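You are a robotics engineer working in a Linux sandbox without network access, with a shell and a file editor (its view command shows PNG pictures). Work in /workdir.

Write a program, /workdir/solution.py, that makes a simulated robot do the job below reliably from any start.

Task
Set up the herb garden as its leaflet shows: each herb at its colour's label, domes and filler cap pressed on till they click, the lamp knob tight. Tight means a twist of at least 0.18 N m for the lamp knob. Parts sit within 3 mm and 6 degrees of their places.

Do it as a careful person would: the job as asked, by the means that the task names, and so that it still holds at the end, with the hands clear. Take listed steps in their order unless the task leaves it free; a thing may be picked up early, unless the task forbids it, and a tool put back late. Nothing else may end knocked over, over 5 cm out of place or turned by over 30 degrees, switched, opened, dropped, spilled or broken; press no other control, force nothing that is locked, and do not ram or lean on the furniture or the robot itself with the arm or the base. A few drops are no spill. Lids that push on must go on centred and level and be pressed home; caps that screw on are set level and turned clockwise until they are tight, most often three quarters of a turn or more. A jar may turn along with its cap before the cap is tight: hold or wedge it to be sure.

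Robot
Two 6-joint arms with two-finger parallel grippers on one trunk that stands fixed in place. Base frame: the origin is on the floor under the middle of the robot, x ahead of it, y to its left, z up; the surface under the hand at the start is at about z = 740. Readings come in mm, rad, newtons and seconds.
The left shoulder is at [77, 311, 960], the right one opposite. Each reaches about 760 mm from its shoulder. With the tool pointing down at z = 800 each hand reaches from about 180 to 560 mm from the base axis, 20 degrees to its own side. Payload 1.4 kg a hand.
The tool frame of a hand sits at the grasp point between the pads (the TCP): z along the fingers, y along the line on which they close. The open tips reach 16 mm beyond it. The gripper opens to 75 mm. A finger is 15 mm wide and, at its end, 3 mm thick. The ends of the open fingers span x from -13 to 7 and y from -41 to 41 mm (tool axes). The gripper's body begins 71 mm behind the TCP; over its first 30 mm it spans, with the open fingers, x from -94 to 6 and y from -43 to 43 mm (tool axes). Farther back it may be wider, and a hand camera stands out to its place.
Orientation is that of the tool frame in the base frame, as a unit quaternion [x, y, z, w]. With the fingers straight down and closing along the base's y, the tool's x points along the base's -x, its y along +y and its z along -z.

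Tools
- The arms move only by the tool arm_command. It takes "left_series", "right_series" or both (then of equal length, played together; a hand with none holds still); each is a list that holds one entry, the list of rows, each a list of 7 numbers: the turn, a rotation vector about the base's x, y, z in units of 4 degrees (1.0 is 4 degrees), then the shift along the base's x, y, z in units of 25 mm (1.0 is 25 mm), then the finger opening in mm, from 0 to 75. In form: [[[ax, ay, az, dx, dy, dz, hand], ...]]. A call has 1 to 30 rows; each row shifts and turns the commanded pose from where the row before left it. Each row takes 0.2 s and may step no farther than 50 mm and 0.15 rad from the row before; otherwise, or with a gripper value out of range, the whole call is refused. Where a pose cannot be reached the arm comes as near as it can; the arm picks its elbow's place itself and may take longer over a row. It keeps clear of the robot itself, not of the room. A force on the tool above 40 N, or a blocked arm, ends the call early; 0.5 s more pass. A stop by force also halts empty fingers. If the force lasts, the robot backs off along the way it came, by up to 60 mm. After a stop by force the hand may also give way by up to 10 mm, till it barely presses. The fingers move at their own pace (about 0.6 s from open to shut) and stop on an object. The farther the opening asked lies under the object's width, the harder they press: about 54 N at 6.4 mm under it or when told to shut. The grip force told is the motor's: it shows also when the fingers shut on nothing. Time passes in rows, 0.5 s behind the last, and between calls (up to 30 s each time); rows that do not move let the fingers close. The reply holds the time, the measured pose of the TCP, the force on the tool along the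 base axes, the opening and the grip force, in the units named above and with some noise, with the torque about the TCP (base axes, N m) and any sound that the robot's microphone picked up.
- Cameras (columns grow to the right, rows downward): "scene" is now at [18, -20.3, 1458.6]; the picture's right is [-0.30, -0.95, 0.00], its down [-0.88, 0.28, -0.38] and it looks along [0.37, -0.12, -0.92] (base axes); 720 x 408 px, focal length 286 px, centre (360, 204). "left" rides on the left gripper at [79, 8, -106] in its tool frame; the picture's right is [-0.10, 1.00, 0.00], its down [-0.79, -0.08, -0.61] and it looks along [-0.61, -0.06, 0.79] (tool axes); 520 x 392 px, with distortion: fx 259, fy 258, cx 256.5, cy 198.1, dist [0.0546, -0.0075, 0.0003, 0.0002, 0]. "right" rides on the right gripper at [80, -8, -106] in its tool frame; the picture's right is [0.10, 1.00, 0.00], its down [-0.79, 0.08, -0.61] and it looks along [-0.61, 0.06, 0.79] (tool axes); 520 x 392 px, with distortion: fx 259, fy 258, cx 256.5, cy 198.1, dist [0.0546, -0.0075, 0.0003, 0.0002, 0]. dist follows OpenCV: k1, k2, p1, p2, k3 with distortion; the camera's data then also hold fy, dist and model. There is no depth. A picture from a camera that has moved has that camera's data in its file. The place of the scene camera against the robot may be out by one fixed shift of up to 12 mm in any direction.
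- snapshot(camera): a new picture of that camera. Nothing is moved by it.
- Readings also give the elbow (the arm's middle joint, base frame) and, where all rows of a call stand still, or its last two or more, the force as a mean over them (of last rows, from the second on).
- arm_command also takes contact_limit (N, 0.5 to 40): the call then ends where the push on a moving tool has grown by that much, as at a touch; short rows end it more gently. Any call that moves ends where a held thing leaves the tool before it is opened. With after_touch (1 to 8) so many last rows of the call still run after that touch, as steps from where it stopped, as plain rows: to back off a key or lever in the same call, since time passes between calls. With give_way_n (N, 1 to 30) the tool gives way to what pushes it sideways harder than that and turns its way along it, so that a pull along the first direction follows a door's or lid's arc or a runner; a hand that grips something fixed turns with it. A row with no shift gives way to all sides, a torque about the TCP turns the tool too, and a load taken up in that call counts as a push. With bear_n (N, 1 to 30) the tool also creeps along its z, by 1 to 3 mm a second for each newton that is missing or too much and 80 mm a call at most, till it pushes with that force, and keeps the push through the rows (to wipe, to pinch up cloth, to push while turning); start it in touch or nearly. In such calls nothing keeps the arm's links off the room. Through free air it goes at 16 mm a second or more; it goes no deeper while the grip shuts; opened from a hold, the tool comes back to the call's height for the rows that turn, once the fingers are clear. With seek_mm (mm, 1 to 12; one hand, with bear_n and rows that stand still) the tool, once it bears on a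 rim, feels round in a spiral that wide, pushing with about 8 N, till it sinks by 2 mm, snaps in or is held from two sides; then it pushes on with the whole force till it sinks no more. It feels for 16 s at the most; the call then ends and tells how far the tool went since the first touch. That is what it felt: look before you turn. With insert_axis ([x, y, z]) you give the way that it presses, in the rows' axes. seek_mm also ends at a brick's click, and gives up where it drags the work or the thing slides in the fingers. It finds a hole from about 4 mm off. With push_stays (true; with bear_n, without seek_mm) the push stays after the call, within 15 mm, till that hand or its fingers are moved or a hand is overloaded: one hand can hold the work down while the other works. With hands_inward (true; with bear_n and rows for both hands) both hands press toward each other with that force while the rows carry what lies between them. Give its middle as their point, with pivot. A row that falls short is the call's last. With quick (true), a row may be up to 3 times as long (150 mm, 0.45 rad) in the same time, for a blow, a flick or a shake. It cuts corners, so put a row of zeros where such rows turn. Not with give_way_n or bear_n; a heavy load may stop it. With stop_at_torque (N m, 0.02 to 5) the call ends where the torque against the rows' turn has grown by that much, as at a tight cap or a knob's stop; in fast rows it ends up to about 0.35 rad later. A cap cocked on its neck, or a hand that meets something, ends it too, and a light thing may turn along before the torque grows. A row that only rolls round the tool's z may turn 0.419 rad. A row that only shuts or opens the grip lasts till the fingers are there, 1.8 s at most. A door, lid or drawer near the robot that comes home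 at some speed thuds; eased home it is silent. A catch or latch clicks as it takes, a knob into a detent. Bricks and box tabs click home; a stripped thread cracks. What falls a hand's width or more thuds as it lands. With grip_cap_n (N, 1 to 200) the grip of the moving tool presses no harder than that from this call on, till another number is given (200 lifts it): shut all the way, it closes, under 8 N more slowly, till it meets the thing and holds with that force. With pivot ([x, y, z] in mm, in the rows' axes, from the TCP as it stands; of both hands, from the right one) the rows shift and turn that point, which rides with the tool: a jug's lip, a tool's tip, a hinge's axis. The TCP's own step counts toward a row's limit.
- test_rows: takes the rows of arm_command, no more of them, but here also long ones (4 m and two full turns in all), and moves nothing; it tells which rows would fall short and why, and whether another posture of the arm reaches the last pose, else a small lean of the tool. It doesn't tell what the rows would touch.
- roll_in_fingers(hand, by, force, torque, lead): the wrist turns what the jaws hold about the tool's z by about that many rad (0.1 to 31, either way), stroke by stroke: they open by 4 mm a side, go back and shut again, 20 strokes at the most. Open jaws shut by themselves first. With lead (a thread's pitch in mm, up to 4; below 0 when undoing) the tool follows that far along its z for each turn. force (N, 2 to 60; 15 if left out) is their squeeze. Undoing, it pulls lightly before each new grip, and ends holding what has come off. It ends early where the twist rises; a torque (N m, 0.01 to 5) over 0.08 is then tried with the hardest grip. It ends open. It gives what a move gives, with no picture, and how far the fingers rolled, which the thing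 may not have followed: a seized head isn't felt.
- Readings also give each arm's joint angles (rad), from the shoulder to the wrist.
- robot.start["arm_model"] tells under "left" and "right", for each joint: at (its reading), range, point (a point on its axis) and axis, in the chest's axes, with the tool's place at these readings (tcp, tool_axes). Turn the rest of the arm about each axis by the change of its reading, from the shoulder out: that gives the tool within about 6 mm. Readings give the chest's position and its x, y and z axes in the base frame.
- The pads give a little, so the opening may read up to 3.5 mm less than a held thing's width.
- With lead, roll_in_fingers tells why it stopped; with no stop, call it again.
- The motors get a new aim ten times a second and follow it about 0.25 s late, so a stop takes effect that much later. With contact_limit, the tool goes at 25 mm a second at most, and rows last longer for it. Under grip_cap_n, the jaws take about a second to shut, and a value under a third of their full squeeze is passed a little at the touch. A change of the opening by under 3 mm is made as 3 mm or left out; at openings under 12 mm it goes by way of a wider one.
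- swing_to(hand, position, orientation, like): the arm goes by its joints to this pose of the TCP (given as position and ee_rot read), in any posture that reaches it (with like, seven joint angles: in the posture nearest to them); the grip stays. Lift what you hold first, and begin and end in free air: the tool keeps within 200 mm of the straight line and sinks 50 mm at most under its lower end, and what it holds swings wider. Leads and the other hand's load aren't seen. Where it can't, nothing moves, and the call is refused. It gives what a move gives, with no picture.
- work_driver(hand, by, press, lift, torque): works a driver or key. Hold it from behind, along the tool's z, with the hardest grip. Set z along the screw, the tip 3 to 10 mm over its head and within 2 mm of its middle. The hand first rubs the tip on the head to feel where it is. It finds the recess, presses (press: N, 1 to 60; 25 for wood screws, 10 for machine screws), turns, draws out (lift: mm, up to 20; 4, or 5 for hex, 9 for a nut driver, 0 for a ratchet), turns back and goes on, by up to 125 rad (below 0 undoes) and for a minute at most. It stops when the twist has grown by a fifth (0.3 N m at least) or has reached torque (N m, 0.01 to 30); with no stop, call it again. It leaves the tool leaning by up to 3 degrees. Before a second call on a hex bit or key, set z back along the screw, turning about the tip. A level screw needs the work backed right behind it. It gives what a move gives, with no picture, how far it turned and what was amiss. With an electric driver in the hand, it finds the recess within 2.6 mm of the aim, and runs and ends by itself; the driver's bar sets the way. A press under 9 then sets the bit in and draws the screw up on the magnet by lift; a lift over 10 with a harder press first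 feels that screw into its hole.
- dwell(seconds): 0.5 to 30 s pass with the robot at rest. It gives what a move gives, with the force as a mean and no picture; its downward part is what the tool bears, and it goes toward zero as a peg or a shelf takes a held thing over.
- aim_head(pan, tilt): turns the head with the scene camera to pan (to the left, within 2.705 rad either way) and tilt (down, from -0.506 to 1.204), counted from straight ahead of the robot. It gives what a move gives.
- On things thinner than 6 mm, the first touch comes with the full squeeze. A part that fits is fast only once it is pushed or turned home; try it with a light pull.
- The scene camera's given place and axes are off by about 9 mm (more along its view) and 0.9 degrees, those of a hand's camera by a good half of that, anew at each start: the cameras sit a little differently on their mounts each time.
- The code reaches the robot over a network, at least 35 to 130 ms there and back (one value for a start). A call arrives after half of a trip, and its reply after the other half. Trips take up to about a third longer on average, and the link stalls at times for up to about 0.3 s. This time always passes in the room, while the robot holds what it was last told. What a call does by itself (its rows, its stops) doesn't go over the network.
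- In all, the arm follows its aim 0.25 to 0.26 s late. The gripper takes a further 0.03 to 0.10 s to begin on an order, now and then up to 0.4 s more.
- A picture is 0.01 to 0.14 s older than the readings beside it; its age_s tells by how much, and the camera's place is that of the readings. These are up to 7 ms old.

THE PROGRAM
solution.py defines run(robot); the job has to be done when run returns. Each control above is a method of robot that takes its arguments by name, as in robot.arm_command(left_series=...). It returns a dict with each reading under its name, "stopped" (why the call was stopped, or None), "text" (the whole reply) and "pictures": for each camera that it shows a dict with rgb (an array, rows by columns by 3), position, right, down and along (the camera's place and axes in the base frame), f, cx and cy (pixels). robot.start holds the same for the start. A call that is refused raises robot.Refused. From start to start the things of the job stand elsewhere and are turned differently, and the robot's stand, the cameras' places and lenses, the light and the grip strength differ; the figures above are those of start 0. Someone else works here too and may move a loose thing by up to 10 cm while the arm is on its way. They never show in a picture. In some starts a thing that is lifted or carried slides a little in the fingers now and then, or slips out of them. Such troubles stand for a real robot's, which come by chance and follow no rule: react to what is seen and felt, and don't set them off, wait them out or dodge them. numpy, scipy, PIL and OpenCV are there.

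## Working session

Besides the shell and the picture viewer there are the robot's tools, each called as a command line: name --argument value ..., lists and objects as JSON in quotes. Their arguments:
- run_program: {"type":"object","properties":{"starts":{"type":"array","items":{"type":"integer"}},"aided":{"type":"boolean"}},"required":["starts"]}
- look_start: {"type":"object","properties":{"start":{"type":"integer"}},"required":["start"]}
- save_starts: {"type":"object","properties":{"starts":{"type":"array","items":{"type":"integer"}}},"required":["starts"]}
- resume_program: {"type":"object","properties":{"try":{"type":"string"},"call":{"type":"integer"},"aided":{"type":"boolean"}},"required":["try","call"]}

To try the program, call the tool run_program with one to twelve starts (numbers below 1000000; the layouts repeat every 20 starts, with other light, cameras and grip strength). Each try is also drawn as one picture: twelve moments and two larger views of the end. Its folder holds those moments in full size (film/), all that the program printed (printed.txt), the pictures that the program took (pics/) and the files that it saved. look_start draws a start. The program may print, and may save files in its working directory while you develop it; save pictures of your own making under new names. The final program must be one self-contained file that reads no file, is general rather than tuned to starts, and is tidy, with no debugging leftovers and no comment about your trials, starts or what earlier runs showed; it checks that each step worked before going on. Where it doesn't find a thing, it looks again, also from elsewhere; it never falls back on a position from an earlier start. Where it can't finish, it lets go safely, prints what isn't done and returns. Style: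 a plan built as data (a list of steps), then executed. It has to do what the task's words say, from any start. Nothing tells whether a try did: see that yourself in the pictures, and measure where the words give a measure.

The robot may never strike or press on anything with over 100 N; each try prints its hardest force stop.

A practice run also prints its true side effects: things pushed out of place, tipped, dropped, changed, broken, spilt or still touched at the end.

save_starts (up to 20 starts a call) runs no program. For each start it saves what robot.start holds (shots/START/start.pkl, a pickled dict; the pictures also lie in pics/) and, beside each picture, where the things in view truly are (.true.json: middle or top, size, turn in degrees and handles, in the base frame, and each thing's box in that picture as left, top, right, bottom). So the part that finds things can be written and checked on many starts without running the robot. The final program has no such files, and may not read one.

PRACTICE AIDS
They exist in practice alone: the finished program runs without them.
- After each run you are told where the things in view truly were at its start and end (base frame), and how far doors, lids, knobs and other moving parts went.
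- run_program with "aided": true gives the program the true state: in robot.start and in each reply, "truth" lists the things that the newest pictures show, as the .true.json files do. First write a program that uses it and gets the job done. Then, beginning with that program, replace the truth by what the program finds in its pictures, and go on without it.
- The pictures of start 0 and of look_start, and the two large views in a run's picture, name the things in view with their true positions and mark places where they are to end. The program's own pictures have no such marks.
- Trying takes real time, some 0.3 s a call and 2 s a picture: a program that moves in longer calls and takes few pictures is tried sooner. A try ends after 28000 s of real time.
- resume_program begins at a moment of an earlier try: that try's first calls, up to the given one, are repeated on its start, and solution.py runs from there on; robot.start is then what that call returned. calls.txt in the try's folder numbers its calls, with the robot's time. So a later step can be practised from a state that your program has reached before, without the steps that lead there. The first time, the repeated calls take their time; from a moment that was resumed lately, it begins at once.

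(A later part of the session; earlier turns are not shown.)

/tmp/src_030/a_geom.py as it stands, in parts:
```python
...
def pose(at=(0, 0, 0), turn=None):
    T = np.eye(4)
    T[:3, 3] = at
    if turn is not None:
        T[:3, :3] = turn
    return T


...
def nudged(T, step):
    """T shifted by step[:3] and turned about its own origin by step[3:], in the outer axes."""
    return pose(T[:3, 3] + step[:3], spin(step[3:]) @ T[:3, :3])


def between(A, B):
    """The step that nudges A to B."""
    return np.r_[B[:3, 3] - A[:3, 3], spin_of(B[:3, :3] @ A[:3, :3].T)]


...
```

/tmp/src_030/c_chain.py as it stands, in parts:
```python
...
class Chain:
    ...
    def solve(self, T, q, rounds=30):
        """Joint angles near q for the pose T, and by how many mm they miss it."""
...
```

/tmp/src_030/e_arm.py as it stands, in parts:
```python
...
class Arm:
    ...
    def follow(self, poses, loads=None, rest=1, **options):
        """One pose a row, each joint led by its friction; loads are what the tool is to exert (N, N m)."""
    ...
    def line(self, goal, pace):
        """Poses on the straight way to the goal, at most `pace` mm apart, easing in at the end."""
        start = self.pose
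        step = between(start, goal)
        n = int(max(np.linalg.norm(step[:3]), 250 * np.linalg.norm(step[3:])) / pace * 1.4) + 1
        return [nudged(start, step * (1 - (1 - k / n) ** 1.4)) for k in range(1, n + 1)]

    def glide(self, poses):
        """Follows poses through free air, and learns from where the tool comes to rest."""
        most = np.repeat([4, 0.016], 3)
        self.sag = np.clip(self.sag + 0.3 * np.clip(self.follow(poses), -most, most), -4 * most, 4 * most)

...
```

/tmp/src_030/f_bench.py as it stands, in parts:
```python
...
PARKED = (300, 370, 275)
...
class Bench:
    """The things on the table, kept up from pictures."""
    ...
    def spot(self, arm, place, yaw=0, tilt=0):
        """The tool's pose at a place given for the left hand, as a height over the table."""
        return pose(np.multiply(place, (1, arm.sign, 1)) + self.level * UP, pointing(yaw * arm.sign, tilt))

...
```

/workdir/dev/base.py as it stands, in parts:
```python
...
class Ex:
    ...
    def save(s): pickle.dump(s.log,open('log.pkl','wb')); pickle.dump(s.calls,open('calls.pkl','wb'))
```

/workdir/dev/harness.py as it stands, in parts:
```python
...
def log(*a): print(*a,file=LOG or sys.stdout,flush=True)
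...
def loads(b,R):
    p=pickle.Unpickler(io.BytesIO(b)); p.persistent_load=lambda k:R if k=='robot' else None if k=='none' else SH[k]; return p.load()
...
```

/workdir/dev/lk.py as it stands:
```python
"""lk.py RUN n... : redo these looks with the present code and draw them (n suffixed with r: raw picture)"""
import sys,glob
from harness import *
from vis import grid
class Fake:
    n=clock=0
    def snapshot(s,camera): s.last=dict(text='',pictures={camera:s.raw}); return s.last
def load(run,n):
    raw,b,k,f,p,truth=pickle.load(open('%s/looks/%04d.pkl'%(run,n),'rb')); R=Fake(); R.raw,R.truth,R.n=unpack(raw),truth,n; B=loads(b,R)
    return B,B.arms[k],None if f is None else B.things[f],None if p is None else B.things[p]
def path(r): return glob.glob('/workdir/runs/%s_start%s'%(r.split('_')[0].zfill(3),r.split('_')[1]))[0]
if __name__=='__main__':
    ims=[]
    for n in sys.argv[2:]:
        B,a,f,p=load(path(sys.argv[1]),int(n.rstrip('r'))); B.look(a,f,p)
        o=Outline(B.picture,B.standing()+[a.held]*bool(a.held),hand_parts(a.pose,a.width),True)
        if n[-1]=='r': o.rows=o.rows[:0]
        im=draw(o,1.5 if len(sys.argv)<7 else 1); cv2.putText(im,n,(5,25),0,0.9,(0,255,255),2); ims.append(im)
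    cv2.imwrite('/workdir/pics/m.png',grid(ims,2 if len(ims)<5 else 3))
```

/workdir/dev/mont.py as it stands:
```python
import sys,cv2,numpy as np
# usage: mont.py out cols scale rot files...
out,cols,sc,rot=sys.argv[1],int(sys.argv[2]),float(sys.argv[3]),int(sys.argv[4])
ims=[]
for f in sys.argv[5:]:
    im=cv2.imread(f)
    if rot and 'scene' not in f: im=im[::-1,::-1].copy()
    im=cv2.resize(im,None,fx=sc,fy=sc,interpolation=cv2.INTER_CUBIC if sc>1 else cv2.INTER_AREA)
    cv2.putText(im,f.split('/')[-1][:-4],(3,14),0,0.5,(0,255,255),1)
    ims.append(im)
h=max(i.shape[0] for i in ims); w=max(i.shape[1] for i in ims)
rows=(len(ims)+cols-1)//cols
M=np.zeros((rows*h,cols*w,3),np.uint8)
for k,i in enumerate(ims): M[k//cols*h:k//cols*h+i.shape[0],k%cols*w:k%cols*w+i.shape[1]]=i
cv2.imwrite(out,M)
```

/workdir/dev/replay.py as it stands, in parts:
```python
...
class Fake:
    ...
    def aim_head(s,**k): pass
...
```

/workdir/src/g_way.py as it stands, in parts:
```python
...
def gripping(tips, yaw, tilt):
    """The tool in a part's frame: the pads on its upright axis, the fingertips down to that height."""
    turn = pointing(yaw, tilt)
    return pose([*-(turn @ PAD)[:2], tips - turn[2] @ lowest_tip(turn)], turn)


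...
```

run_program --starts '[14,54]' --aided true

```text
start 14: the program ran to its end; ended at 103 s after 33 calls; force stops 0; side effects: none; picture: runs/037_start14/film.png
truly, at the start (base frame, mm): water pump middle [510.0, 265.0, 771.0], turned -90.0 degrees; pump filter middle [510.0, 191.0, 766.0], turned -90.0 degrees; grow deck middle [393.0, -40.0, 763.0], turned -90.0 degrees; grow basket middle [434.0, 265.0, 773.0], turned -90.0 degrees; basil plug middle [357.0, 118.0, 777.0], turned -90.0 degrees; grow basket middle [434.0, 191.0, 773.0], turned -90.0 degrees; dill plug middle [417.0, 118.0, 777.0], turned -90.0 degrees; grow basket middle [362.0, 265.0, 773.0], turned -90.0 degrees; thyme plug middle [477.0, 118.0, 777.0], turned -90.0 degrees; grow basket middle [362.0, 191.0, 773.0], turned -90.0 degrees; chive plug middle [537.0, 118.0, 777.0], turned -90.0 degrees; lamp mast middle [617.0, 125.0, 833.0], turned -90.0 degrees; grow lamp middle [570.0, -280.0, 762.0], turned -90.0 degrees; filler cap middle [582.0, 265.0, 759.0], turned -90.0 degrees; grow dome middle [360.0, -215.0, 767.0], turned -90.0 degrees; grow dome middle [360.0, -297.0, 767.0], turned -90.0 degrees
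truly, at the end (base frame, mm): water pump middle [510.0, 265.0, 771.0], turned -90.0 degrees; pump filter middle [510.0, 191.0, 766.0], turned -90.0 degrees; grow deck middle [393.0, -40.0, 763.0], turned -90.0 degrees; grow basket middle [434.0, 265.0, 773.0], turned -90.0 degrees; basil plug middle [357.0, 118.0, 777.0], turned -90.0 degrees; grow basket middle [434.0, 191.0, 773.0], turned -90.0 degrees; dill plug middle [417.0, 118.0, 777.0], turned -90.0 degrees; grow basket middle [362.0, 265.0, 773.0], turned -90.0 degrees; thyme plug middle [477.0, 118.0, 777.0], turned -90.0 degrees; grow basket middle [362.0, 191.0, 773.0], turned -90.0 degrees; chive plug middle [537.0, 118.0, 777.0], turned -90.0 degrees; lamp mast middle [617.0, 125.0, 833.0], turned -90.0 degrees; grow lamp middle [570.0, -280.0, 762.0], turned -90.0 degrees; filler cap middle [582.0, 265.0, 759.0], turned -90.0 degrees; grow dome middle [360.0, -215.0, 767.0], turned -90.0 degrees; grow dome middle [360.0, -297.0, 767.0], turned -90.0 degrees
done

start 54: the program ran to its end; ended at 103 s after 33 calls; force stops 0; side effects: none; picture: runs/037_start54/film.png
truly, at the start (base frame, mm): water pump middle [510.0, 265.0, 771.0], turned -90.0 degrees; pump filter middle [510.0, 191.0, 766.0], turned -90.0 degrees; grow deck middle [393.0, -40.0, 763.0], turned -90.0 degrees; grow basket middle [434.0, 265.0, 773.0], turned -90.0 degrees; basil plug middle [357.0, 118.0, 777.0], turned -90.0 degrees; grow basket middle [434.0, 191.0, 773.0], turned -90.0 degrees; dill plug middle [417.0, 118.0, 777.0], turned -90.0 degrees; grow basket middle [362.0, 265.0, 773.0], turned -90.0 degrees; thyme plug middle [477.0, 118.0, 777.0], turned -90.0 degrees; grow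 basket middle [362.0, 191.0, 773.0], turned -90.0 degrees; chive plug middle [537.0, 118.0, 777.0], turned -90.0 degrees; lamp mast middle [617.0, 125.0, 833.0], turned -90.0 degrees; grow lamp middle [570.0, -280.0, 762.0], turned -90.0 degrees; filler cap middle [582.0, 265.0, 759.0], turned -90.0 degrees; grow dome middle [360.0, -215.0, 767.0], turned -90.0 degrees; grow dome middle [360.0, -297.0, 767.0], turned -90.0 degrees
truly, at the end (base frame, mm): water pump middle [510.0, 265.0, 771.0], turned -90.0 degrees; pump filter middle [510.0, 191.0, 766.0], turned -90.0 degrees; grow deck middle [393.0, -40.0, 763.0], turned -90.0 degrees; grow basket middle [434.0, 265.0, 773.0], turned -90.0 degrees; basil plug middle [357.0, 118.0, 777.0], turned -90.0 degrees; grow basket middle [434.0, 191.0, 773.0], turned -90.0 degrees; dill plug middle [417.0, 118.0, 777.0], turned -90.0 degrees; grow basket middle [362.0, 265.0, 773.0], turned -90.0 degrees; thyme plug middle [477.0, 118.0, 777.0], turned -90.0 degrees; grow basket middle [362.0, 191.0, 773.0], turned -90.0 degrees; chive plug middle [537.0, 118.0, 777.0], turned -90.0 degrees; lamp mast middle [617.0, 125.0, 833.0], turned -90.0 degrees; grow lamp middle [570.0, -280.0, 762.0], turned -90.0 degrees; filler cap middle [582.0, 265.0, 759.0], turned -90.0 degrees; grow dome middle [360.0, -215.0, 767.0], turned -90.0 degrees; grow dome middle [360.0, -297.0, 767.0], turned -90.0 degrees
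done
```

```bash
cd /workdir && cp dev/sol_036.py solution.py; cut -c1-700 runs/037_start14/log.txt; echo; cut -c1-200 runs/037_start54/log.txt
```

```text
478 920 60 q [ 0.508  0.577  1.264  0.848  1.315 -0.48 ] aim-q [-0.006  0.008  0.012 -0.012 -0.01  -0.005] miss [ 0.1 -0.7 -6.4] F [0.8 0.4 0.3] [-0.03  0.02 -0.04]
478 920 78 q [ 0.48   0.662  1.117  1.014  1.175 -0.81 ] aim-q [-0.005  0.007  0.002  0.001 -0.007 -0.007] miss [ 0.2 -0.8 -3. ] F [-3.  -2.  -0.6] [-0.05 -0.01 -0.02]
478 920 90 q [ 0.468  0.743  0.969  1.18   1.109 -1.044] aim-q [-0.006  0.01   0.001 -0.002 -0.006 -0.006] miss [ 0.8 -0.7 -4.1] F [-3.6 -1.7 -1.3] [ 0.01 -0.03  0.01]
478 920 96 q [ 0.463  0.795  0.876  1.272  1.085 -1.166] aim-q [-0.005  0.011 -0.003  0.004 -0.007 -0.004] miss [ 0.  -0.5 -4.3] F [-1.9 -0.2  0.1] [-0.02  0.   -0.04]
478 920 102 q [ 0.459  0.863  0.754  1.37   1.063 -1.288] aim-q [-0.005  0.008  0.001  0.017 -0.004 -0.003] miss [-3.2 -2.5 -3.9] F [-5.2 -0.6 -2.2] [ 0.   -0.09 -0.03]
478 920 108 q [ 0.458  0.943  0.6    1.332  1.052 -1.403] aim-q [-0.006  0.013 -0.004  0.189 -0.005 -0.01 ] miss [-38.6 -20.1 -10.6] F [-6.1 -1.5 -5.4] [ 0.34 -0.73 -0.02]
   TEXT clock: 22.3 | left_position: [301.4, 369.9, 1019.2] | left_ee_rot: [-0.002, 1.0, -0.002, -0.003] | left_contact_force: [-1.5, -0.3, -1.9] | left_mean force: [-1.67, -0.55, -0.9] | left_ft_torque: [0.02, 0.02, 0.03] | left_grip_width: 75.0 | left_finger_force: 0.2 | left_joint angles: [-0.241, 0.098, 0.0, 1.567, 1.484, 1.569, -0.239] | left_elbow: [105.2, 310.8, 1222.9] | right_position: [518.9, -25.5, 947.6] | right_ee_rot: [0.788, -0.546, -0.168, -0.229] | right_contact_force: [-6.1, -1.5, -5.4] | right_mean force: [-7.32, -1.71, -4.21] | right_ft_torque: [0.34, -0.73, -0.02] | right_grip_width: 42.0 | right_finger_force: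 0.1 | right_joint angles: [0.456, 0.944, 0.0, 0.6, 1.332, 1.0
478 920 114 no
478 920 120 no
478 920 108 q [ 0.456  0.962  0.583  1.33   1.047 -1.41 ] aim-q [-0.004 -0.006  0.024  0.191  0.    -0.003] miss [-43.4 -22.9  -9. ] F [-2.7  0.  -2.3] [ 0.38 -0.83  0.  ]
   TEXT clock: 25.4 | left_position: [301.4, 369.7, 1019.3] | left_ee_rot: [-0.002, 1.0, -0.002, -0.003] | left_contact_force: [-0.4, 0.0, 0.1] | left_mean force: [-1.7, -0.43, -1.04] | left_ft_torque: [0.03, 0.0, 0.0] | left_grip_width: 75.0 | left_finger_force: 0.2 | left_joint angles: [-0.241, 0.098, 0.0, 1.567, 1.484, 1.569, -0.239] | left_elbow: [105.2, 310.8, 1222.9] | right_position: [522.0, -23.6, 943.3] | right_ee_rot: [0.789, -0.543, -0.169, -0.231] | right_contact_force: [-2.7, 0.0, -2.3] | right_mean force: [-4.03, -0.35, -3.43] | right_ft_torque: [0.38, -0.83, 0.0] | right_grip_width: 42.0 | right_finger_force: 0.0 | right_joint angles: [0.454, 0.963, 0.0, 0.583, 1.33, 1.047, -1
478 920 96 q [ 0.462  0.797  0.876  1.272  1.079 -1.171] aim-q [ 0.005 -0.019  0.008 -0.004  0.007  0.009] miss [-0.6 -0.3  5.9] F [4.3 1.7 1.3] [0.01 0.   0.01]
478 920 78 q [ 0.48   0.659  1.117  1.016  1.175 -0.812] aim-q [ 0.004 -0.019  0.013 -0.009  0.002  0.003] miss [-1.   0.8  5.6] F [1.7 0.9 0.7] [0.03 0.   0.01]
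478 945 60 q [ 0.506  0.577  1.169  0.939  1.31  -0.482] aim-q [ 0.005 -0.018  0.004 -0.002  0.002  0.005] miss [-0.9  1.   6.8] F [ 2.8 -0.5 -0.3] [0.   0.01 0.04]
478 945 78 q [ 0.48   0.671  1.002  1.119  1.176 -0.812] aim-q [-0.005  0.009 -0.001  0.002 -0.008 -0.005] miss [ 0.4 -1.1 -3.5] F [-4.2 -1.6 -1.9] [-0.01 -0.07 -0.02]
478 945 90 q [ 0.47   0.76   0.838  1.285  1.111 -1.04 ] aim-q [-0.008  0.017 -0.01   0.01  -0.008 -0.01 ] miss [ 0.9 -2.  -4.6] F [-2.6 -0.3 -1. ] [-0.02  0.   -0.05]
478 945 96 q [ 0.466  0.835  0.702  1.368  1.087 -1.159] aim-q [-0.008  0.008  0.005  0.037 -0.01  -0.011] miss [-7.1 -5.5 -5.5] F [-3.7 -1.2 -2. ] [ 0.06 -0.14 -0.04]
478 945 102 no
478 945 108 no
478 945 114 no
478 945 120 no
478 945 108 no
478 945 96 q [ 0.465  0.834  0.695  1.37   1.083 -1.168] aim-q [-0.007 -0.02   0.023  0.035 -0.005 -0.002] miss [-10.   -7.    1.5] F [-1.8 -1.4 -2.8] [ 0.1  -0.2  -0.03]
478 945 78 q [ 0.48   0.676  0.988  1.129  1.171 -0.819] aim-q [ 0.004 -0.025  0.024 -0.015  0.006  0.01 ] miss [-1.5 -0.4  4.7] F [4.  1.1 1. ] [0.03 0.01 0.06]
465 920 60 q [ 0.522  0.528  1.339  0.815  1.314 -0.468] aim-q [ 0.004 -0.021  0.014 -0.01   0.005  0.004] miss [-1.2 -0.1  4.9] F [2.8 0.4 0.7] [0.   0.01 0.05]
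465 920 78 q [ 0.496  0.61   1.203  0.976  1.178 -0.794] aim-q [-0.008  0.002  0.007 -0.001 -0.005 -0.009] miss [ 0.  -2.3 -2.7] F [-3.4 -0.8  0.4] [ 0.01 -0.03  0.  ]
465 920 90 q [ 0.48   0.683  1.072  1.129  1.113 -1.028] aim-q [-0.005  0.006  0.006 -0.001 -0.007 -0.008] miss [ 0.4 -1.3 -3.5] F [-3.4 -1.  -0.1] [-0.03 -0.02 -0.02]
465 920 96 q [ 0.475  0.736  0.977  1.227  1.085 -1.15 ] aim-q [-0.005 -0.     0.018 -0.009 -0.004 -0.006] miss [-0.4 -1.6 -4.1] F [-2.3 -0.7 -0.3] [-0.04 -0.04 -0.01]
465 920 102 q [ 0.471  0.788  0.88   1.328  1.065 -1.272] aim-q [-0.004  0.002  0.019 -0.011 -0.004 -0.005] miss [-0.4 -1.6 -4.8] F [-1.5  0.1 -0.4] [-0.01  0.01 -0.02]
465 920 108 q [ 0.47   0.852  0.768  1.381  1.052 -1.389] aim-q [-0.006  0.002  0.016  0.047 -0.004 -0.01 ] miss [-11.9  -7.7  -5.7] F [-4.7 -0.1 -1.1] [ 0.08 -0.25 -0.04]
465 920 114 no
465 920 120 no
465 920 108 q [ 0.47   0.846  0.759  1.382  1.056 -1.389] aim-q [-0.006 -0.02   0.035  0.046  0.001 -0.01 ] miss [-13.8 -10.   -1.2] F [-2.4 -0.9 -2.4] [ 0.13 -0.25 -0.02]
465 920 96 q [ 0.476  0.732  0.983  1.225  1.082 -1.154] aim-q [ 0.004 -0.025  0.023 -0.015  0.007  0.006] miss [-0.9 -0.7  4.9] F [4.1 1.6 0.3] [0.02 0.03 0.04]
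465 920 78 q [ 0.495  0.607  1.201  0.981  1.177 -0.796] aim-q [ 0.003 -0.023  0.02  -0.014  0.004  0.001] miss [-0.9 -0.7  3.8] F [3.  0.5 0.7] [0.   0.02 0.05]
488 920 60 q [ 0.497  0.62   1.189  0.869  1.302 -0.487] aim-q [ 0.004  0.006  0.012 -0.006  0.006 -0.   ] miss [-0.6 -1.5 -5.6] F [-1.1 -1.2 -0.3] [0.01 0.05 0.04]
488 920 78 q [ 0.473  0.709  1.033  1.047  1.178 -0.815] aim-q [-0.008  0.006  0.009  0.002 -0.013 -0.012] miss [-1.  -2.2 -4.8] F [-2.  -0.3  0.4] [-0.01  0.   -0.06]
488 920 90 q [ 0.459  0.8    0.869  1.223  1.109 -1.052] aim-q [-0.006  0.008  0.005 -0.    -0.009 -0.008] miss [ 0.1 -1.7 -3.8] F [-4.5 -2.  -1.4] [-0.03 -0.01 -0.01]
488 920 96 q [ 0.454  0.868  0.745  1.33   1.085 -1.169] aim-q [-0.006  0.002  0.015  0.    -0.009 -0.011] miss [-1.  -2.2 -4.2] F [0.5 0.2 0.4] [-0.02  0.01 -0.06]
488 920 102 q [ 0.452  0.95   0.586  1.328  1.065 -1.295] aim-q [-0.007  0.001  0.021  0.132 -0.007 -0.007] miss [-29.9 -16.4 -10.5] F [-2.1  0.1 -2.2] [ 0.27 -0.56 -0.03]
   TEXT clock: 96.2 | left_position: [302.1, 369.7, 1019.7] | left_ee_rot: [-0.001, 1.0, -0.002, -0.003] | left_contact_force: [-1.4, -0.5, -0.5] | left_mean force: [-0.48, -0.24, -0.31] | left_ft_torque: [0.01, 0.0, 0.01] | left_grip_width: 75.0 | left_finger_force: 0.0 | left_joint angles: [-0.241, 0.101, 0.0, 1.562, 1.484, 1.567, -0.237] | left_elbow: [105.2, 310.8, 1222.9] | right_position: [519.6, -29.5, 947.4] | right_ee_rot: [0.757, -0.59, -0.172, -0.223] | right_contact_force: [-2.1, 0.1, -2.2] | right_mean force: [-3.28, -0.45, -2.65] | right_ft_torque: [0.27, -0.56, -0.03] | right_grip_width: 42.0 | right_finger_force: 0.0 | right_joint angles: [0.45, 0.951, 0.0, 0.586, 1.328, 1.06
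488 920 108 no
488 920 114 no
488 920 120 no
488 920 108 no
488 920 96 q [ 0.457  0.863  0.75   1.34   1.082 -1.173] aim-q [ 0.001 -0.022  0.021 -0.01   0.002  0.001] miss [-0.4 -1.5  4.6] F [4.1 1.8 1.6] [0.03 0.   0.02]
488 920 78 q [ 0.471  0.706  1.042  1.049  1.167 -0.824] aim-q [ 0.004 -0.02   0.011 -0.007  0.006  0.005] miss [-0.5 -0.   5.8] F [3.5 1.1 1.6] [ 0.01  0.06 -0.02]

478 920 60 q [ 0.508  0.573  1.267  0.846  1.311 -0.482] aim-q [-0.006  0.014  0.007 -0.008 -0.007 -0.002] miss [ 0.8 -1.  -7.3] F [-0.5  0.9  1.5] [-0.09 -0.02 -0.03]
478 920 78 q [ 0.482  0.659  1.122  1.012  1.176 -0.808] aim-q [-0.007  0.011 -0.005  0.004 -0.008 -0.007] miss [ 0.9 -0.7 -3.2] F [-4.7 -2.4 -0.8] [-0.04 -0.02 -0.04]
478 920 90 q [ 0.47   0.736  0.984  1.166  1.109 -1.04 ] aim-q [-0.007  0.018 -0.017  0.013 -0.006 -0.009] miss [ 1.2 -1.1 -3.7] F [-4.7 -1.7 -0.5] [-0.04 -0.03 -0.03]
478 920 96 q [ 0.465  0.793  0.881  1.269  1.089 -1.166] aim-q [-0.007  0.015 -0.01   0.008 -0.012 -0.003] miss [ 0.4 -0.1 -3.3] F [-4.9 -0.4 -1.1] [ 0.01 -0.05 -0.05]
478 920 102 q [ 0.461  0.868  0.745  1.37   1.069 -1.286] aim-q [-0.006  0.005  0.007  0.019 -0.009 -0.004] miss [-4.3 -3.3 -3.2] F [-3.   0.2 -0.7] [ 0.04 -0.09 -0.03]
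478 920 108 q [ 0.459  0.957  0.576  1.321  1.054 -1.408] aim-q [-0.007  0.002  0.016  0.202 -0.007 -0.004] miss [-44.6 -23.  -11.5] F [-7.9 -2.7 -4.3] [ 0.44 -0.83  0.  ]
   TEXT clock: 22.6 | left_position: [299.6, 369.5, 1017.8] | left_ee_rot: [0.0, 1.0, -0.001, -0.005] | left_contact_force: [-1.4, 0.1, -0.6] | left_mean force: [-1.42, 0.27, -1.26] | left_ft_torque: 
478 920 114 no
478 920 120 no
478 920 108 q [ 0.456  0.931  0.618  1.344  1.049 -1.414] aim-q [-0.004 -0.001 -0.016  0.179 -0.002  0.002] miss [-35.6 -18.6  -2. ] F [-1.4  0.1 -2.6] [ 0.34 -0.66 -0.02]
   TEXT clock: 26.1 | left_position: [299.7, 369.5, 1017.8] | left_ee_rot: [0.0, 1.0, -0.001, -0.005] | left_contact_force: [-2.5, 0.2, -0.5] | left_mean force: [-1.34, 0.17, -0.62] | left_ft_torque: 
478 920 96 q [ 0.462  0.795  0.878  1.274  1.077 -1.169] aim-q [ 0.006 -0.016  0.003 -0.004  0.009  0.008] miss [0.3 0.2 5.5] F [4.6 2.  0.7] [ 0.03 -0.02  0.03]
478 920 78 q [ 0.48   0.654  1.131  1.007  1.173 -0.815] aim-q [ 0.005 -0.013 -0.003  0.002  0.004  0.008] miss [-0.1  0.8  6. ] F [ 2.   1.3 -0.5] [0.01 0.02 0.01]
478 945 60 q [ 0.506  0.572  1.18   0.932  1.306 -0.482] aim-q [ 0.006 -0.012 -0.009  0.006  0.006  0.006] miss [-0.1  1.   7.1] F [3.  1.1 0.5] [0.01 0.02 0.06]
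478 945 78 q [ 0.48   0.671  1.002  1.122  1.178 -0.812] aim-q [-0.005  0.01  -0.003  0.001 -0.01  -0.003] miss [ 1.  -0.2 -3.5] F [-4.2 -0.4 -1.2] [-0.03 -0.04 -0.04]
478 945 90 q [ 0.468  0.753  0.855  1.276  1.113 -1.044] aim-q [-0.005  0.025 -0.03   0.021 -0.01  -0.005] miss [ 0.9 -0.2 -3.4] F [-3.7 -0.8 -1.4] [-0.02 -0.03 -0.02]
478 945 96 q [ 0.465  0.835  0.707  1.37   1.087 -1.166] aim-q [-0.007  0.01  -0.003  0.037 -0.009 -0.003] miss [-7.  -4.4 -4.1] F [-0.3  0.6  0.5] [ 0.03 -0.1   0.  ]
478 945 102 no
478 945 108 no
478 945 114 no
478 945 120 no
478 945 108 no
478 945 96 q [ 0.463  0.828  0.714  1.374  1.083 -1.162] aim-q [-0.005 -0.012 -0.011  0.033 -0.005  0.001] miss [-5.3 -3.6  6.7] F [ 2.6  1.7 -0.1] [ 0.02 -0.11 -0.01]
478 945 78 q [ 0.478  0.664  1.014  1.119  1.175 -0.81 ] aim-q [ 0.007 -0.012 -0.004 -0.004  0.002  0.003] miss [0.2 1.9 6.4] F [ 1.  -0.2 -0.7] [ 0.01 -0.01  0.03]
465 920 60 q [ 0.522  0.523  1.346  0.81   1.319 -0.468] aim-q [ 0.004 -0.015  0.005 -0.003  0.001  0.005] miss [-0.8  0.7  4.7] F [2.6 1.2 0.9] [-0.01  0.01  0.03]
465 920 78 q [ 0.494  0.598  1.225  0.963  1.178 -0.798] aim-q [-0.005  0.016 -0.017  0.013 -0.005 -0.004] miss [ 1.1 -0.4 -2.5] F [-3.9 -1.7 -0.7] [-0.02 -0.03 -0.03]
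465 920 90 q [ 0.48   0.673  1.094  1.119  1.115 -1.03 ] aim-q [-0.005  0.017 -0.019  0.01  -0.01  -0.005] miss [ 1.2  0.6 -2.5] F [-3.9  0.  -0.1] [-0.01 -0.01 -0.04]
465 920 96 q [ 0.475  0.718  1.011  1.204  1.087 -1.147] aim-q [-0.004  0.019 -0.018  0.015 -0.006 -0.008] miss [ 0.6 -0.2 -3.4] F [-4.4 -1.  -0.8] [-0.03 -0.03 -0.02]
465 920 102 q [ 0.47   0.776  0.911  1.307  1.065 -1.274] aim-q [-0.003  0.016 -0.015  0.012 -0.004 -0.002] miss [ 0.2 -0.4 -2.8] F [-1.9  0.1 -0.2] [-0.02  0.   -0.02]
465 920 108 q [ 0.47   0.839  0.799  1.384  1.054 -1.396] aim-q [-0.005  0.017 -0.018  0.046 -0.006 -0.002] miss [-6.5 -3.6 -3. ] F [-5.4 -2.2 -1.7] [ 0.02 -0.14 -0.01]
465 920 114 no
465 920 120 no
465 920 108 q [ 0.47   0.842  0.794  1.384  1.054 -1.393] aim-q [-0.005  0.014 -0.013  0.046 -0.006  0.003] miss [-7.1 -4.1 -3. ] F [-0.9  0.1 -0.9] [ 0.05 -0.17  0.04]
465 920 96 q [ 0.476  0.727  1.     1.218  1.084 -1.157] aim-q [ 0.004 -0.018  0.004 -0.007  0.005  0.01 ] miss [0.5 0.7 7.3] F [4.6 0.6 0.8] [0.01 0.02 0.03]
465 920 78 q [ 0.494  0.6    1.222  0.969  1.175 -0.798] aim-q [ 0.004 -0.015 -0.003 -0.001  0.006  0.004] miss [0.6 1.  7. ] F [ 0.1 -0.6 -1.3] [ 0.04 -0.02  0.08]
488 920 60 q [ 0.497  0.613  1.211  0.862  1.304 -0.489] aim-q [ 0.004  0.014 -0.013  0.002  0.005  0.003] miss [ 1.4  1.4 -2.3] F [-2.2 -0.8 -0.8] [-0.04  0.04  0.01]
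488 920 78 q [ 0.47   0.702  1.052  1.04   1.173 -0.819] aim-q [-0.005  0.014 -0.013  0.011 -0.008 -0.006] miss [ 0.5 -0.3 -2.5] F [-3.5 -1.3 -0.7] [-0.01 -0.02 -0.06]
488 920 90 q [ 0.458  0.79   0.892  1.208  1.109 -1.051] aim-q [-0.005  0.019 -0.021  0.016 -0.009 -0.008] miss [ 0.3 -0.  -3.1] F [-4.6 -1.6 -1.5] [ 0.01 -0.01 -0.02]
488 920 96 q [ 0.452  0.865  0.761  1.325  1.079 -1.175] aim-q [-0.003  0.007 -0.004  0.007 -0.004 -0.004] miss [-1.1 -0.5 -2.3] F [ 0.7 -0.1  0. ] [ 0.    0.01 -0.02]
488 920 102 q [ 0.449  0.934  0.632  1.339  1.065 -1.29 ] aim-q [-0.004  0.02  -0.029  0.123 -0.007 -0.01 ] miss [-21.6 -10.3  -5. ] F [-7.4 -2.  -3.3] [ 0.18 -0.43 -0.02]
   TEXT clock: 96.5 | left_position: [300.6, 369.1, 1018.2] | left_ee_rot: [0.001, 1.0, -0.001, -0.005] | left_contact_force: [-0.8, -0.1, -0.9] | left_mean force: [-0.62, -0.09, -0.27] | left_ft_torq
488 920 108 no
488 920 114 no
488 920 120 no
488 920 108 no
488 920 96 q [ 0.454  0.854  0.775  1.319  1.079 -1.178] aim-q [ 0.004 -0.011 -0.007  0.005  0.005  0.007] miss [-0.4  0.7  6.6] F [5.  1.3 1.2] [ 0.    0.01 -0.02]
488 920 78 q [ 0.469  0.706  1.045  1.047  1.171 -0.826] aim-q [ 0.006 -0.018  0.005 -0.004  0.003  0.009] miss [-1.   1.2  6.4] F [4.  1.9 1.1] [0.01 0.   0.01]
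```

```bash
cd /workdir && cat > solution.py <<'E'
import sys,os; sys.path[:0]=['/workdir/src','/workdir/dev']
from i_job import *
np.set_printoptions(precision=3,suppress=True,linewidth=200)
def run(robot):
    B=Bench(robot); a=B.arms[1]; out=open('log.txt','w')
    B.arms[0].glide(B.arms[0].line(B.spot(B.arms[0],PARKED),35))
    def hold(yaw,x,z,tilt=30): return pose((x,-38,z))@gripping(5.5,yaw,tilt)
    a.opening=42
    a.glide(a.line(hold(60,470,950),25))
    robot.aim_head(pan=-0.25,tilt=0.8)
    a.follow(a.line(hold(90,478,920),8))
    rows=[]; p=a.aim
    for yaw in (93,96,99,102,105,108):
        T=hold(yaw,478,920); s=between(p,T); p=T; rows.append([*(np.degrees(s[3:])/4).tolist(),*(s[:3]/25).tolist(),42.0])
    print(robot.test_rows(right_series=[rows])['text'],file=out)
    for yaw in (96,102,105,108,96):
        a.heard=''; a.follow(a.line(hold(yaw,478,920),8),rest=3)
        qa=a.ideal.solve(a.aim,a.q)[0]
        print(yaw,'q',a.q,'aim-q',qa-a.q,'F',a.force,a.torque,'\n',[l for l in a.heard.split('\n') if not l.startswith(('left_','right_','chest','head','clock'))],file=out)
        robot.snapshot(camera='scene'); robot.snapshot(camera='left')
    print('done')
E
```

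```text
(no output)
```

run_program --starts '[14]' --aided true

```text
start 14: the program ran to its end; ended at 27 s after 20 calls; force stops 0; side effects: none; picture: runs/038_start14/film.png
truly, at the start (base frame, mm): water pump middle [510.0, 265.0, 771.0], turned -90.0 degrees; pump filter middle [510.0, 191.0, 766.0], turned -90.0 degrees; grow deck middle [393.0, -40.0, 763.0], turned -90.0 degrees; grow basket middle [434.0, 265.0, 773.0], turned -90.0 degrees; basil plug middle [357.0, 118.0, 777.0], turned -90.0 degrees; grow basket middle [434.0, 191.0, 773.0], turned -90.0 degrees; dill plug middle [417.0, 118.0, 777.0], turned -90.0 degrees; grow basket middle [362.0, 265.0, 773.0], turned -90.0 degrees; thyme plug middle [477.0, 118.0, 777.0], turned -90.0 degrees; grow basket middle [362.0, 191.0, 773.0], turned -90.0 degrees; chive plug middle [537.0, 118.0, 777.0], turned -90.0 degrees; lamp mast middle [617.0, 125.0, 833.0], turned -90.0 degrees; grow lamp middle [570.0, -280.0, 762.0], turned -90.0 degrees; filler cap middle [582.0, 265.0, 759.0], turned -90.0 degrees; grow dome middle [360.0, -215.0, 767.0], turned -90.0 degrees; grow dome middle [360.0, -297.0, 767.0], turned -90.0 degrees
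truly, at the end (base frame, mm): water pump middle [510.0, 265.0, 771.0], turned -90.0 degrees; pump filter middle [510.0, 191.0, 766.0], turned -90.0 degrees; grow deck middle [393.0, -40.0, 763.0], turned -90.0 degrees; grow basket middle [434.0, 265.0, 773.0], turned -90.0 degrees; basil plug middle [357.0, 118.0, 777.0], turned -90.0 degrees; grow basket middle [434.0, 191.0, 773.0], turned -90.0 degrees; dill plug middle [417.0, 118.0, 777.0], turned -90.0 degrees; grow basket middle [362.0, 265.0, 773.0], turned -90.0 degrees; thyme plug middle [477.0, 118.0, 777.0], turned -90.0 degrees; grow basket middle [362.0, 191.0, 773.0], turned -90.0 degrees; chive plug middle [537.0, 118.0, 777.0], turned -90.0 degrees; lamp mast middle [617.0, 125.0, 833.0], turned -90.0 degrees; grow lamp middle [570.0, -280.0, 762.0], turned -90.0 degrees; filler cap middle [582.0, 265.0, 759.0], turned -90.0 degrees; grow dome middle [360.0, -215.0, 767.0], turned -90.0 degrees; grow dome middle [360.0, -297.0, 767.0], turned -90.0 degrees
done
```

```bash
cd /workdir && cp dev/sol_036.py solution.py; cut -c1-900 runs/038_start14/log.txt; ls runs/038_start14/pics | grep png; python dev/mont.py pics/m.png 2 1.3 1 $(ls runs/038_start14/pics/*scene.png | tail -5 | head -4)
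```

```text
every row is in reach
96 q [ 0.463  0.793  0.876  1.271  1.087 -1.166] aim-q [-0.005  0.015 -0.005  0.005 -0.01  -0.004] F [-4.1 -2.  -0.2] [-0.01 -0.04 -0.05] 
 ["right joints allow a turn about the tool's z of: [3.316, -0.873]"]
102 q [ 0.459  0.868  0.742  1.37   1.063 -1.29 ] aim-q [-0.005  0.005  0.009  0.017 -0.004 -0.001] F [-3.3 -1.2 -1.8] [ 0.03 -0.17 -0.03] 
 ["right joints allow a turn about the tool's z of: [0.349, -0.698]"]
105 q [ 0.459  0.9    0.681  1.358  1.061 -1.34 ] aim-q [-0.006  0.012 -0.002  0.093 -0.009 -0.012] F [-7.2 -1.7 -3.1] [ 0.19 -0.41  0.  ] 
 ["right joints allow a turn about the tool's z of: [0.175, -0.698]"]
108 q [ 0.456  0.945  0.602  1.332  1.051 -1.408] aim-q [-0.004  0.014 -0.011  0.19  -0.004 -0.005] F [-6.4 -1.  -3.3] [ 0.36 -0.76 -0.01] 
 ["right joints allow a turn about the tool's z of: [0.0, -0.524]"]
96 q [ 0.462  0.795  0.876  1.274  1.08  -1.169] aim-q [ 0.005 -0.016  0.006 -0.006  0.006  0.007] F [3.7 1.3 1.3] [0.01 0.04 0.05] 
 ["right joints allow a turn about the tool's z of: [3.316, -0.873]"]
000_left.png
000_right.png
000_scene.png
009_scene.png
010_left.png
012_scene.png
013_left.png
015_scene.png
016_left.png
018_scene.png
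019_left.png
021_scene.png
022_left.png
```

View /workdir/pics/m.png

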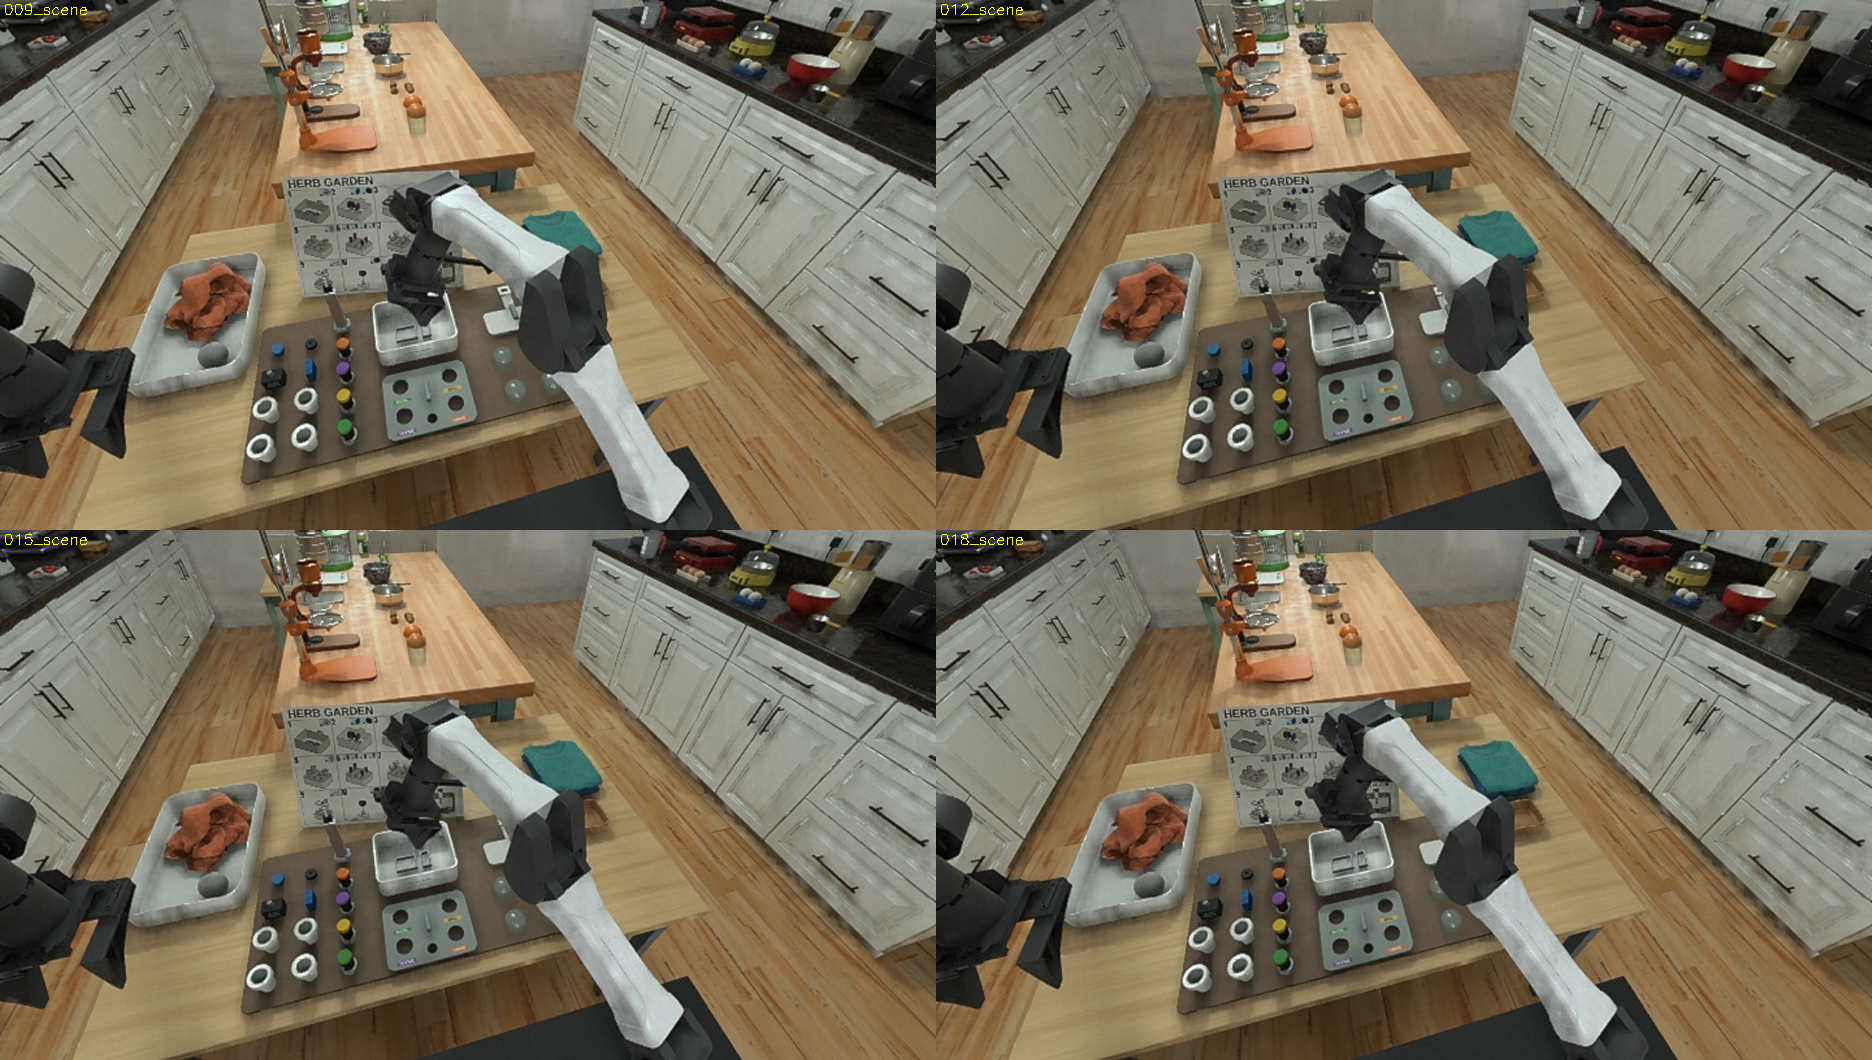

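```bash
cd /workdir/dev && cat > t66.py <<'E'
from lk import *
import collections
np.set_printoptions(precision=2,suppress=True,linewidth=200)
out=[]
for run in sorted(glob.glob('/workdir/runs/03[1-3]_*')):
    steps=[(int(l.split()[4]),int(l.split()[2])) for l in open(run+'/log.txt') if l.startswith('== STEP')]
    for f in sorted(glob.glob(run+'/looks/[0-9]*.pkl')):
        raw,b,k,fo,p,truth=pickle.load(open(f,'rb')); B=loads(b,None); a=B.arms[k]
        if a.q[3]>1.2:
            qa=a.ideal.solve(nudged(a.aim,-a.sag*0),a.q)[0]; n=int(f[-8:-4])
            out.append((max(s for c,s in steps if c<n),k,*a.q,qa[3]-a.q[3],np.linalg.norm(a.torque[:2])))
out=np.array(out); np.save('/tmp/q3.npy',out)
for s in np.unique(out[:,0]):
    m=out[out[:,0]==s]
    print(int(s),len(m),'q2',m[:,4].min().round(2),'q3 max',m[:,5].max().round(3),'q4',m[:,6].min().round(2),m[:,6].max().round(2),'q5',m[:,7].min().round(2),m[:,7].max().round(2),'err',m[:,8].max().round(3),'tq',m[:,9].max().round(2))
side=np.abs(out[:,6]-np.pi/2)
for lo in np.arange(0,0.7,0.05):
    m=out[(side>=lo)&(side<lo+0.05)]
    if len(m): k=np.argsort(-m[:,5])[:3]; print('%.2f'%lo,len(m),m[k][:,[0,4,5,6,7,8]].tolist().__repr__()[:0],m[k][:,[0,4,5,6,7,8]].round(2).tolist())
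E
python t66.py
```

```text
1 3 q2 1.01 q3 max 1.311 q4 1.58 1.59 q5 -0.5 -0.46 err 0.009 tq 0.06
3 59 q2 0.63 q3 max 1.459 q4 1.49 1.64 q5 -1.94 0.84 err 0.023 tq 0.1
4 9 q2 0.73 q3 max 1.44 q4 1.55 1.59 q5 -0.51 0.5 err 0.022 tq 0.08
5 11 q2 0.78 q3 max 1.484 q4 1.54 1.61 q5 -0.48 0.55 err 0.012 tq 0.06
6 11 q2 0.6 q3 max 1.438 q4 0.97 1.57 q5 -0.51 1.15 err 0.017 tq 0.08
7 10 q2 0.65 q3 max 1.429 q4 1.54 1.57 q5 -0.52 0.47 err 0.017 tq 0.06
8 13 q2 0.83 q3 max 1.3 q4 1.59 1.69 q5 0.32 1.8 err 0.008 tq 0.08
9 21 q2 0.59 q3 max 1.374 q4 1.59 1.68 q5 0.3 0.47 err 0.02 tq 0.08
11 40 q2 0.6 q3 max 1.447 q4 1.53 1.58 q5 -0.49 0.47 err 0.017 tq 0.07
12 25 q2 0.65 q3 max 1.407 q4 1.56 1.67 q5 -0.45 0.51 err 0.025 tq 0.08
13 22 q2 0.61 q3 max 1.316 q4 1.34 1.67 q5 -0.96 0.6 err 0.024 tq 0.08
14 2 q2 0.75 q3 max 1.452 q4 1.56 1.57 q5 -0.49 0.46 err 0.001 tq 0.04
15 1 q2 1.21 q3 max 1.232 q4 1.57 1.57 q5 -0.46 -0.46 err 0.01 tq 0.02
16 27 q2 0.64 q3 max 1.318 q4 1.59 1.68 q5 0.36 0.49 err 0.03 tq 0.06
18 10 q2 0.82 q3 max 1.388 q4 1.55 1.6 q5 -0.44 0.52 err 0.01 tq 0.07
19 19 q2 0.57 q3 max 1.353 q4 1.54 2.12 q5 -1.28 0.51 err 0.021 tq 0.08
20 65 q2 0.59 q3 max 1.499 q4 1.01 1.72 q5 -0.56 0.68 err 0.035 tq 0.11
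21 3 q2 0.57 q3 max 1.229 q4 1.54 1.68 q5 -0.5 0.46 err 0.023 tq 0.06
22 211 q2 0.56 q3 max 1.48 q4 1.0 2.09 q5 -1.43 1.36 err 0.127 tq 0.85
0.00 239  [[5.0, 0.78, 1.48, 1.59, -0.38, 0.0], [3.0, 0.81, 1.46, 1.56, 0.45, 0.0], [3.0, 0.82, 1.46, 1.56, 0.44, 0.0]]
0.05 83  [[20.0, 0.78, 1.5, 1.65, 0.67, 0.01], [20.0, 0.81, 1.45, 1.64, 0.62, 0.01], [20.0, 0.87, 1.43, 1.65, 0.61, 0.02]]
0.10 18  [[20.0, 0.74, 1.49, 1.7, 0.55, 0.0], [20.0, 0.82, 1.46, 1.71, 0.6, 0.01], [20.0, 0.83, 1.4, 1.68, 0.62, 0.02]]
0.15 1  [[13.0, 0.73, 1.23, 1.4, -0.89, 0.01]]
0.20 1  [[13.0, 0.7, 1.26, 1.34, -0.96, 0.01]]
0.40 15  [[22.0, 0.59, 1.44, 2.0, 1.15, 0.01], [22.0, 0.64, 1.41, 2.01, 1.16, -0.0], [22.0, 0.64, 1.41, 2.0, 1.15, -0.01]]
0.45 99  [[22.0, 0.56, 1.48, 1.07, -1.18, -0.02], [22.0, 0.61, 1.45, 1.07, -1.18, -0.02], [22.0, 0.62, 1.44, 1.07, -1.17, 0.06]]
0.50 99  [[22.0, 0.62, 1.44, 1.07, -1.18, -0.01], [22.0, 0.64, 1.43, 1.07, -1.17, 0.06], [22.0, 0.65, 1.43, 1.07, -1.17, -0.01]]
0.55 7  [[22.0, 0.72, 1.36, 1.02, -1.42, -0.06], [22.0, 0.62, 1.34, 1.0, -1.41, 0.04], [22.0, 0.62, 1.34, 1.0, -1.41, 0.04]]
```

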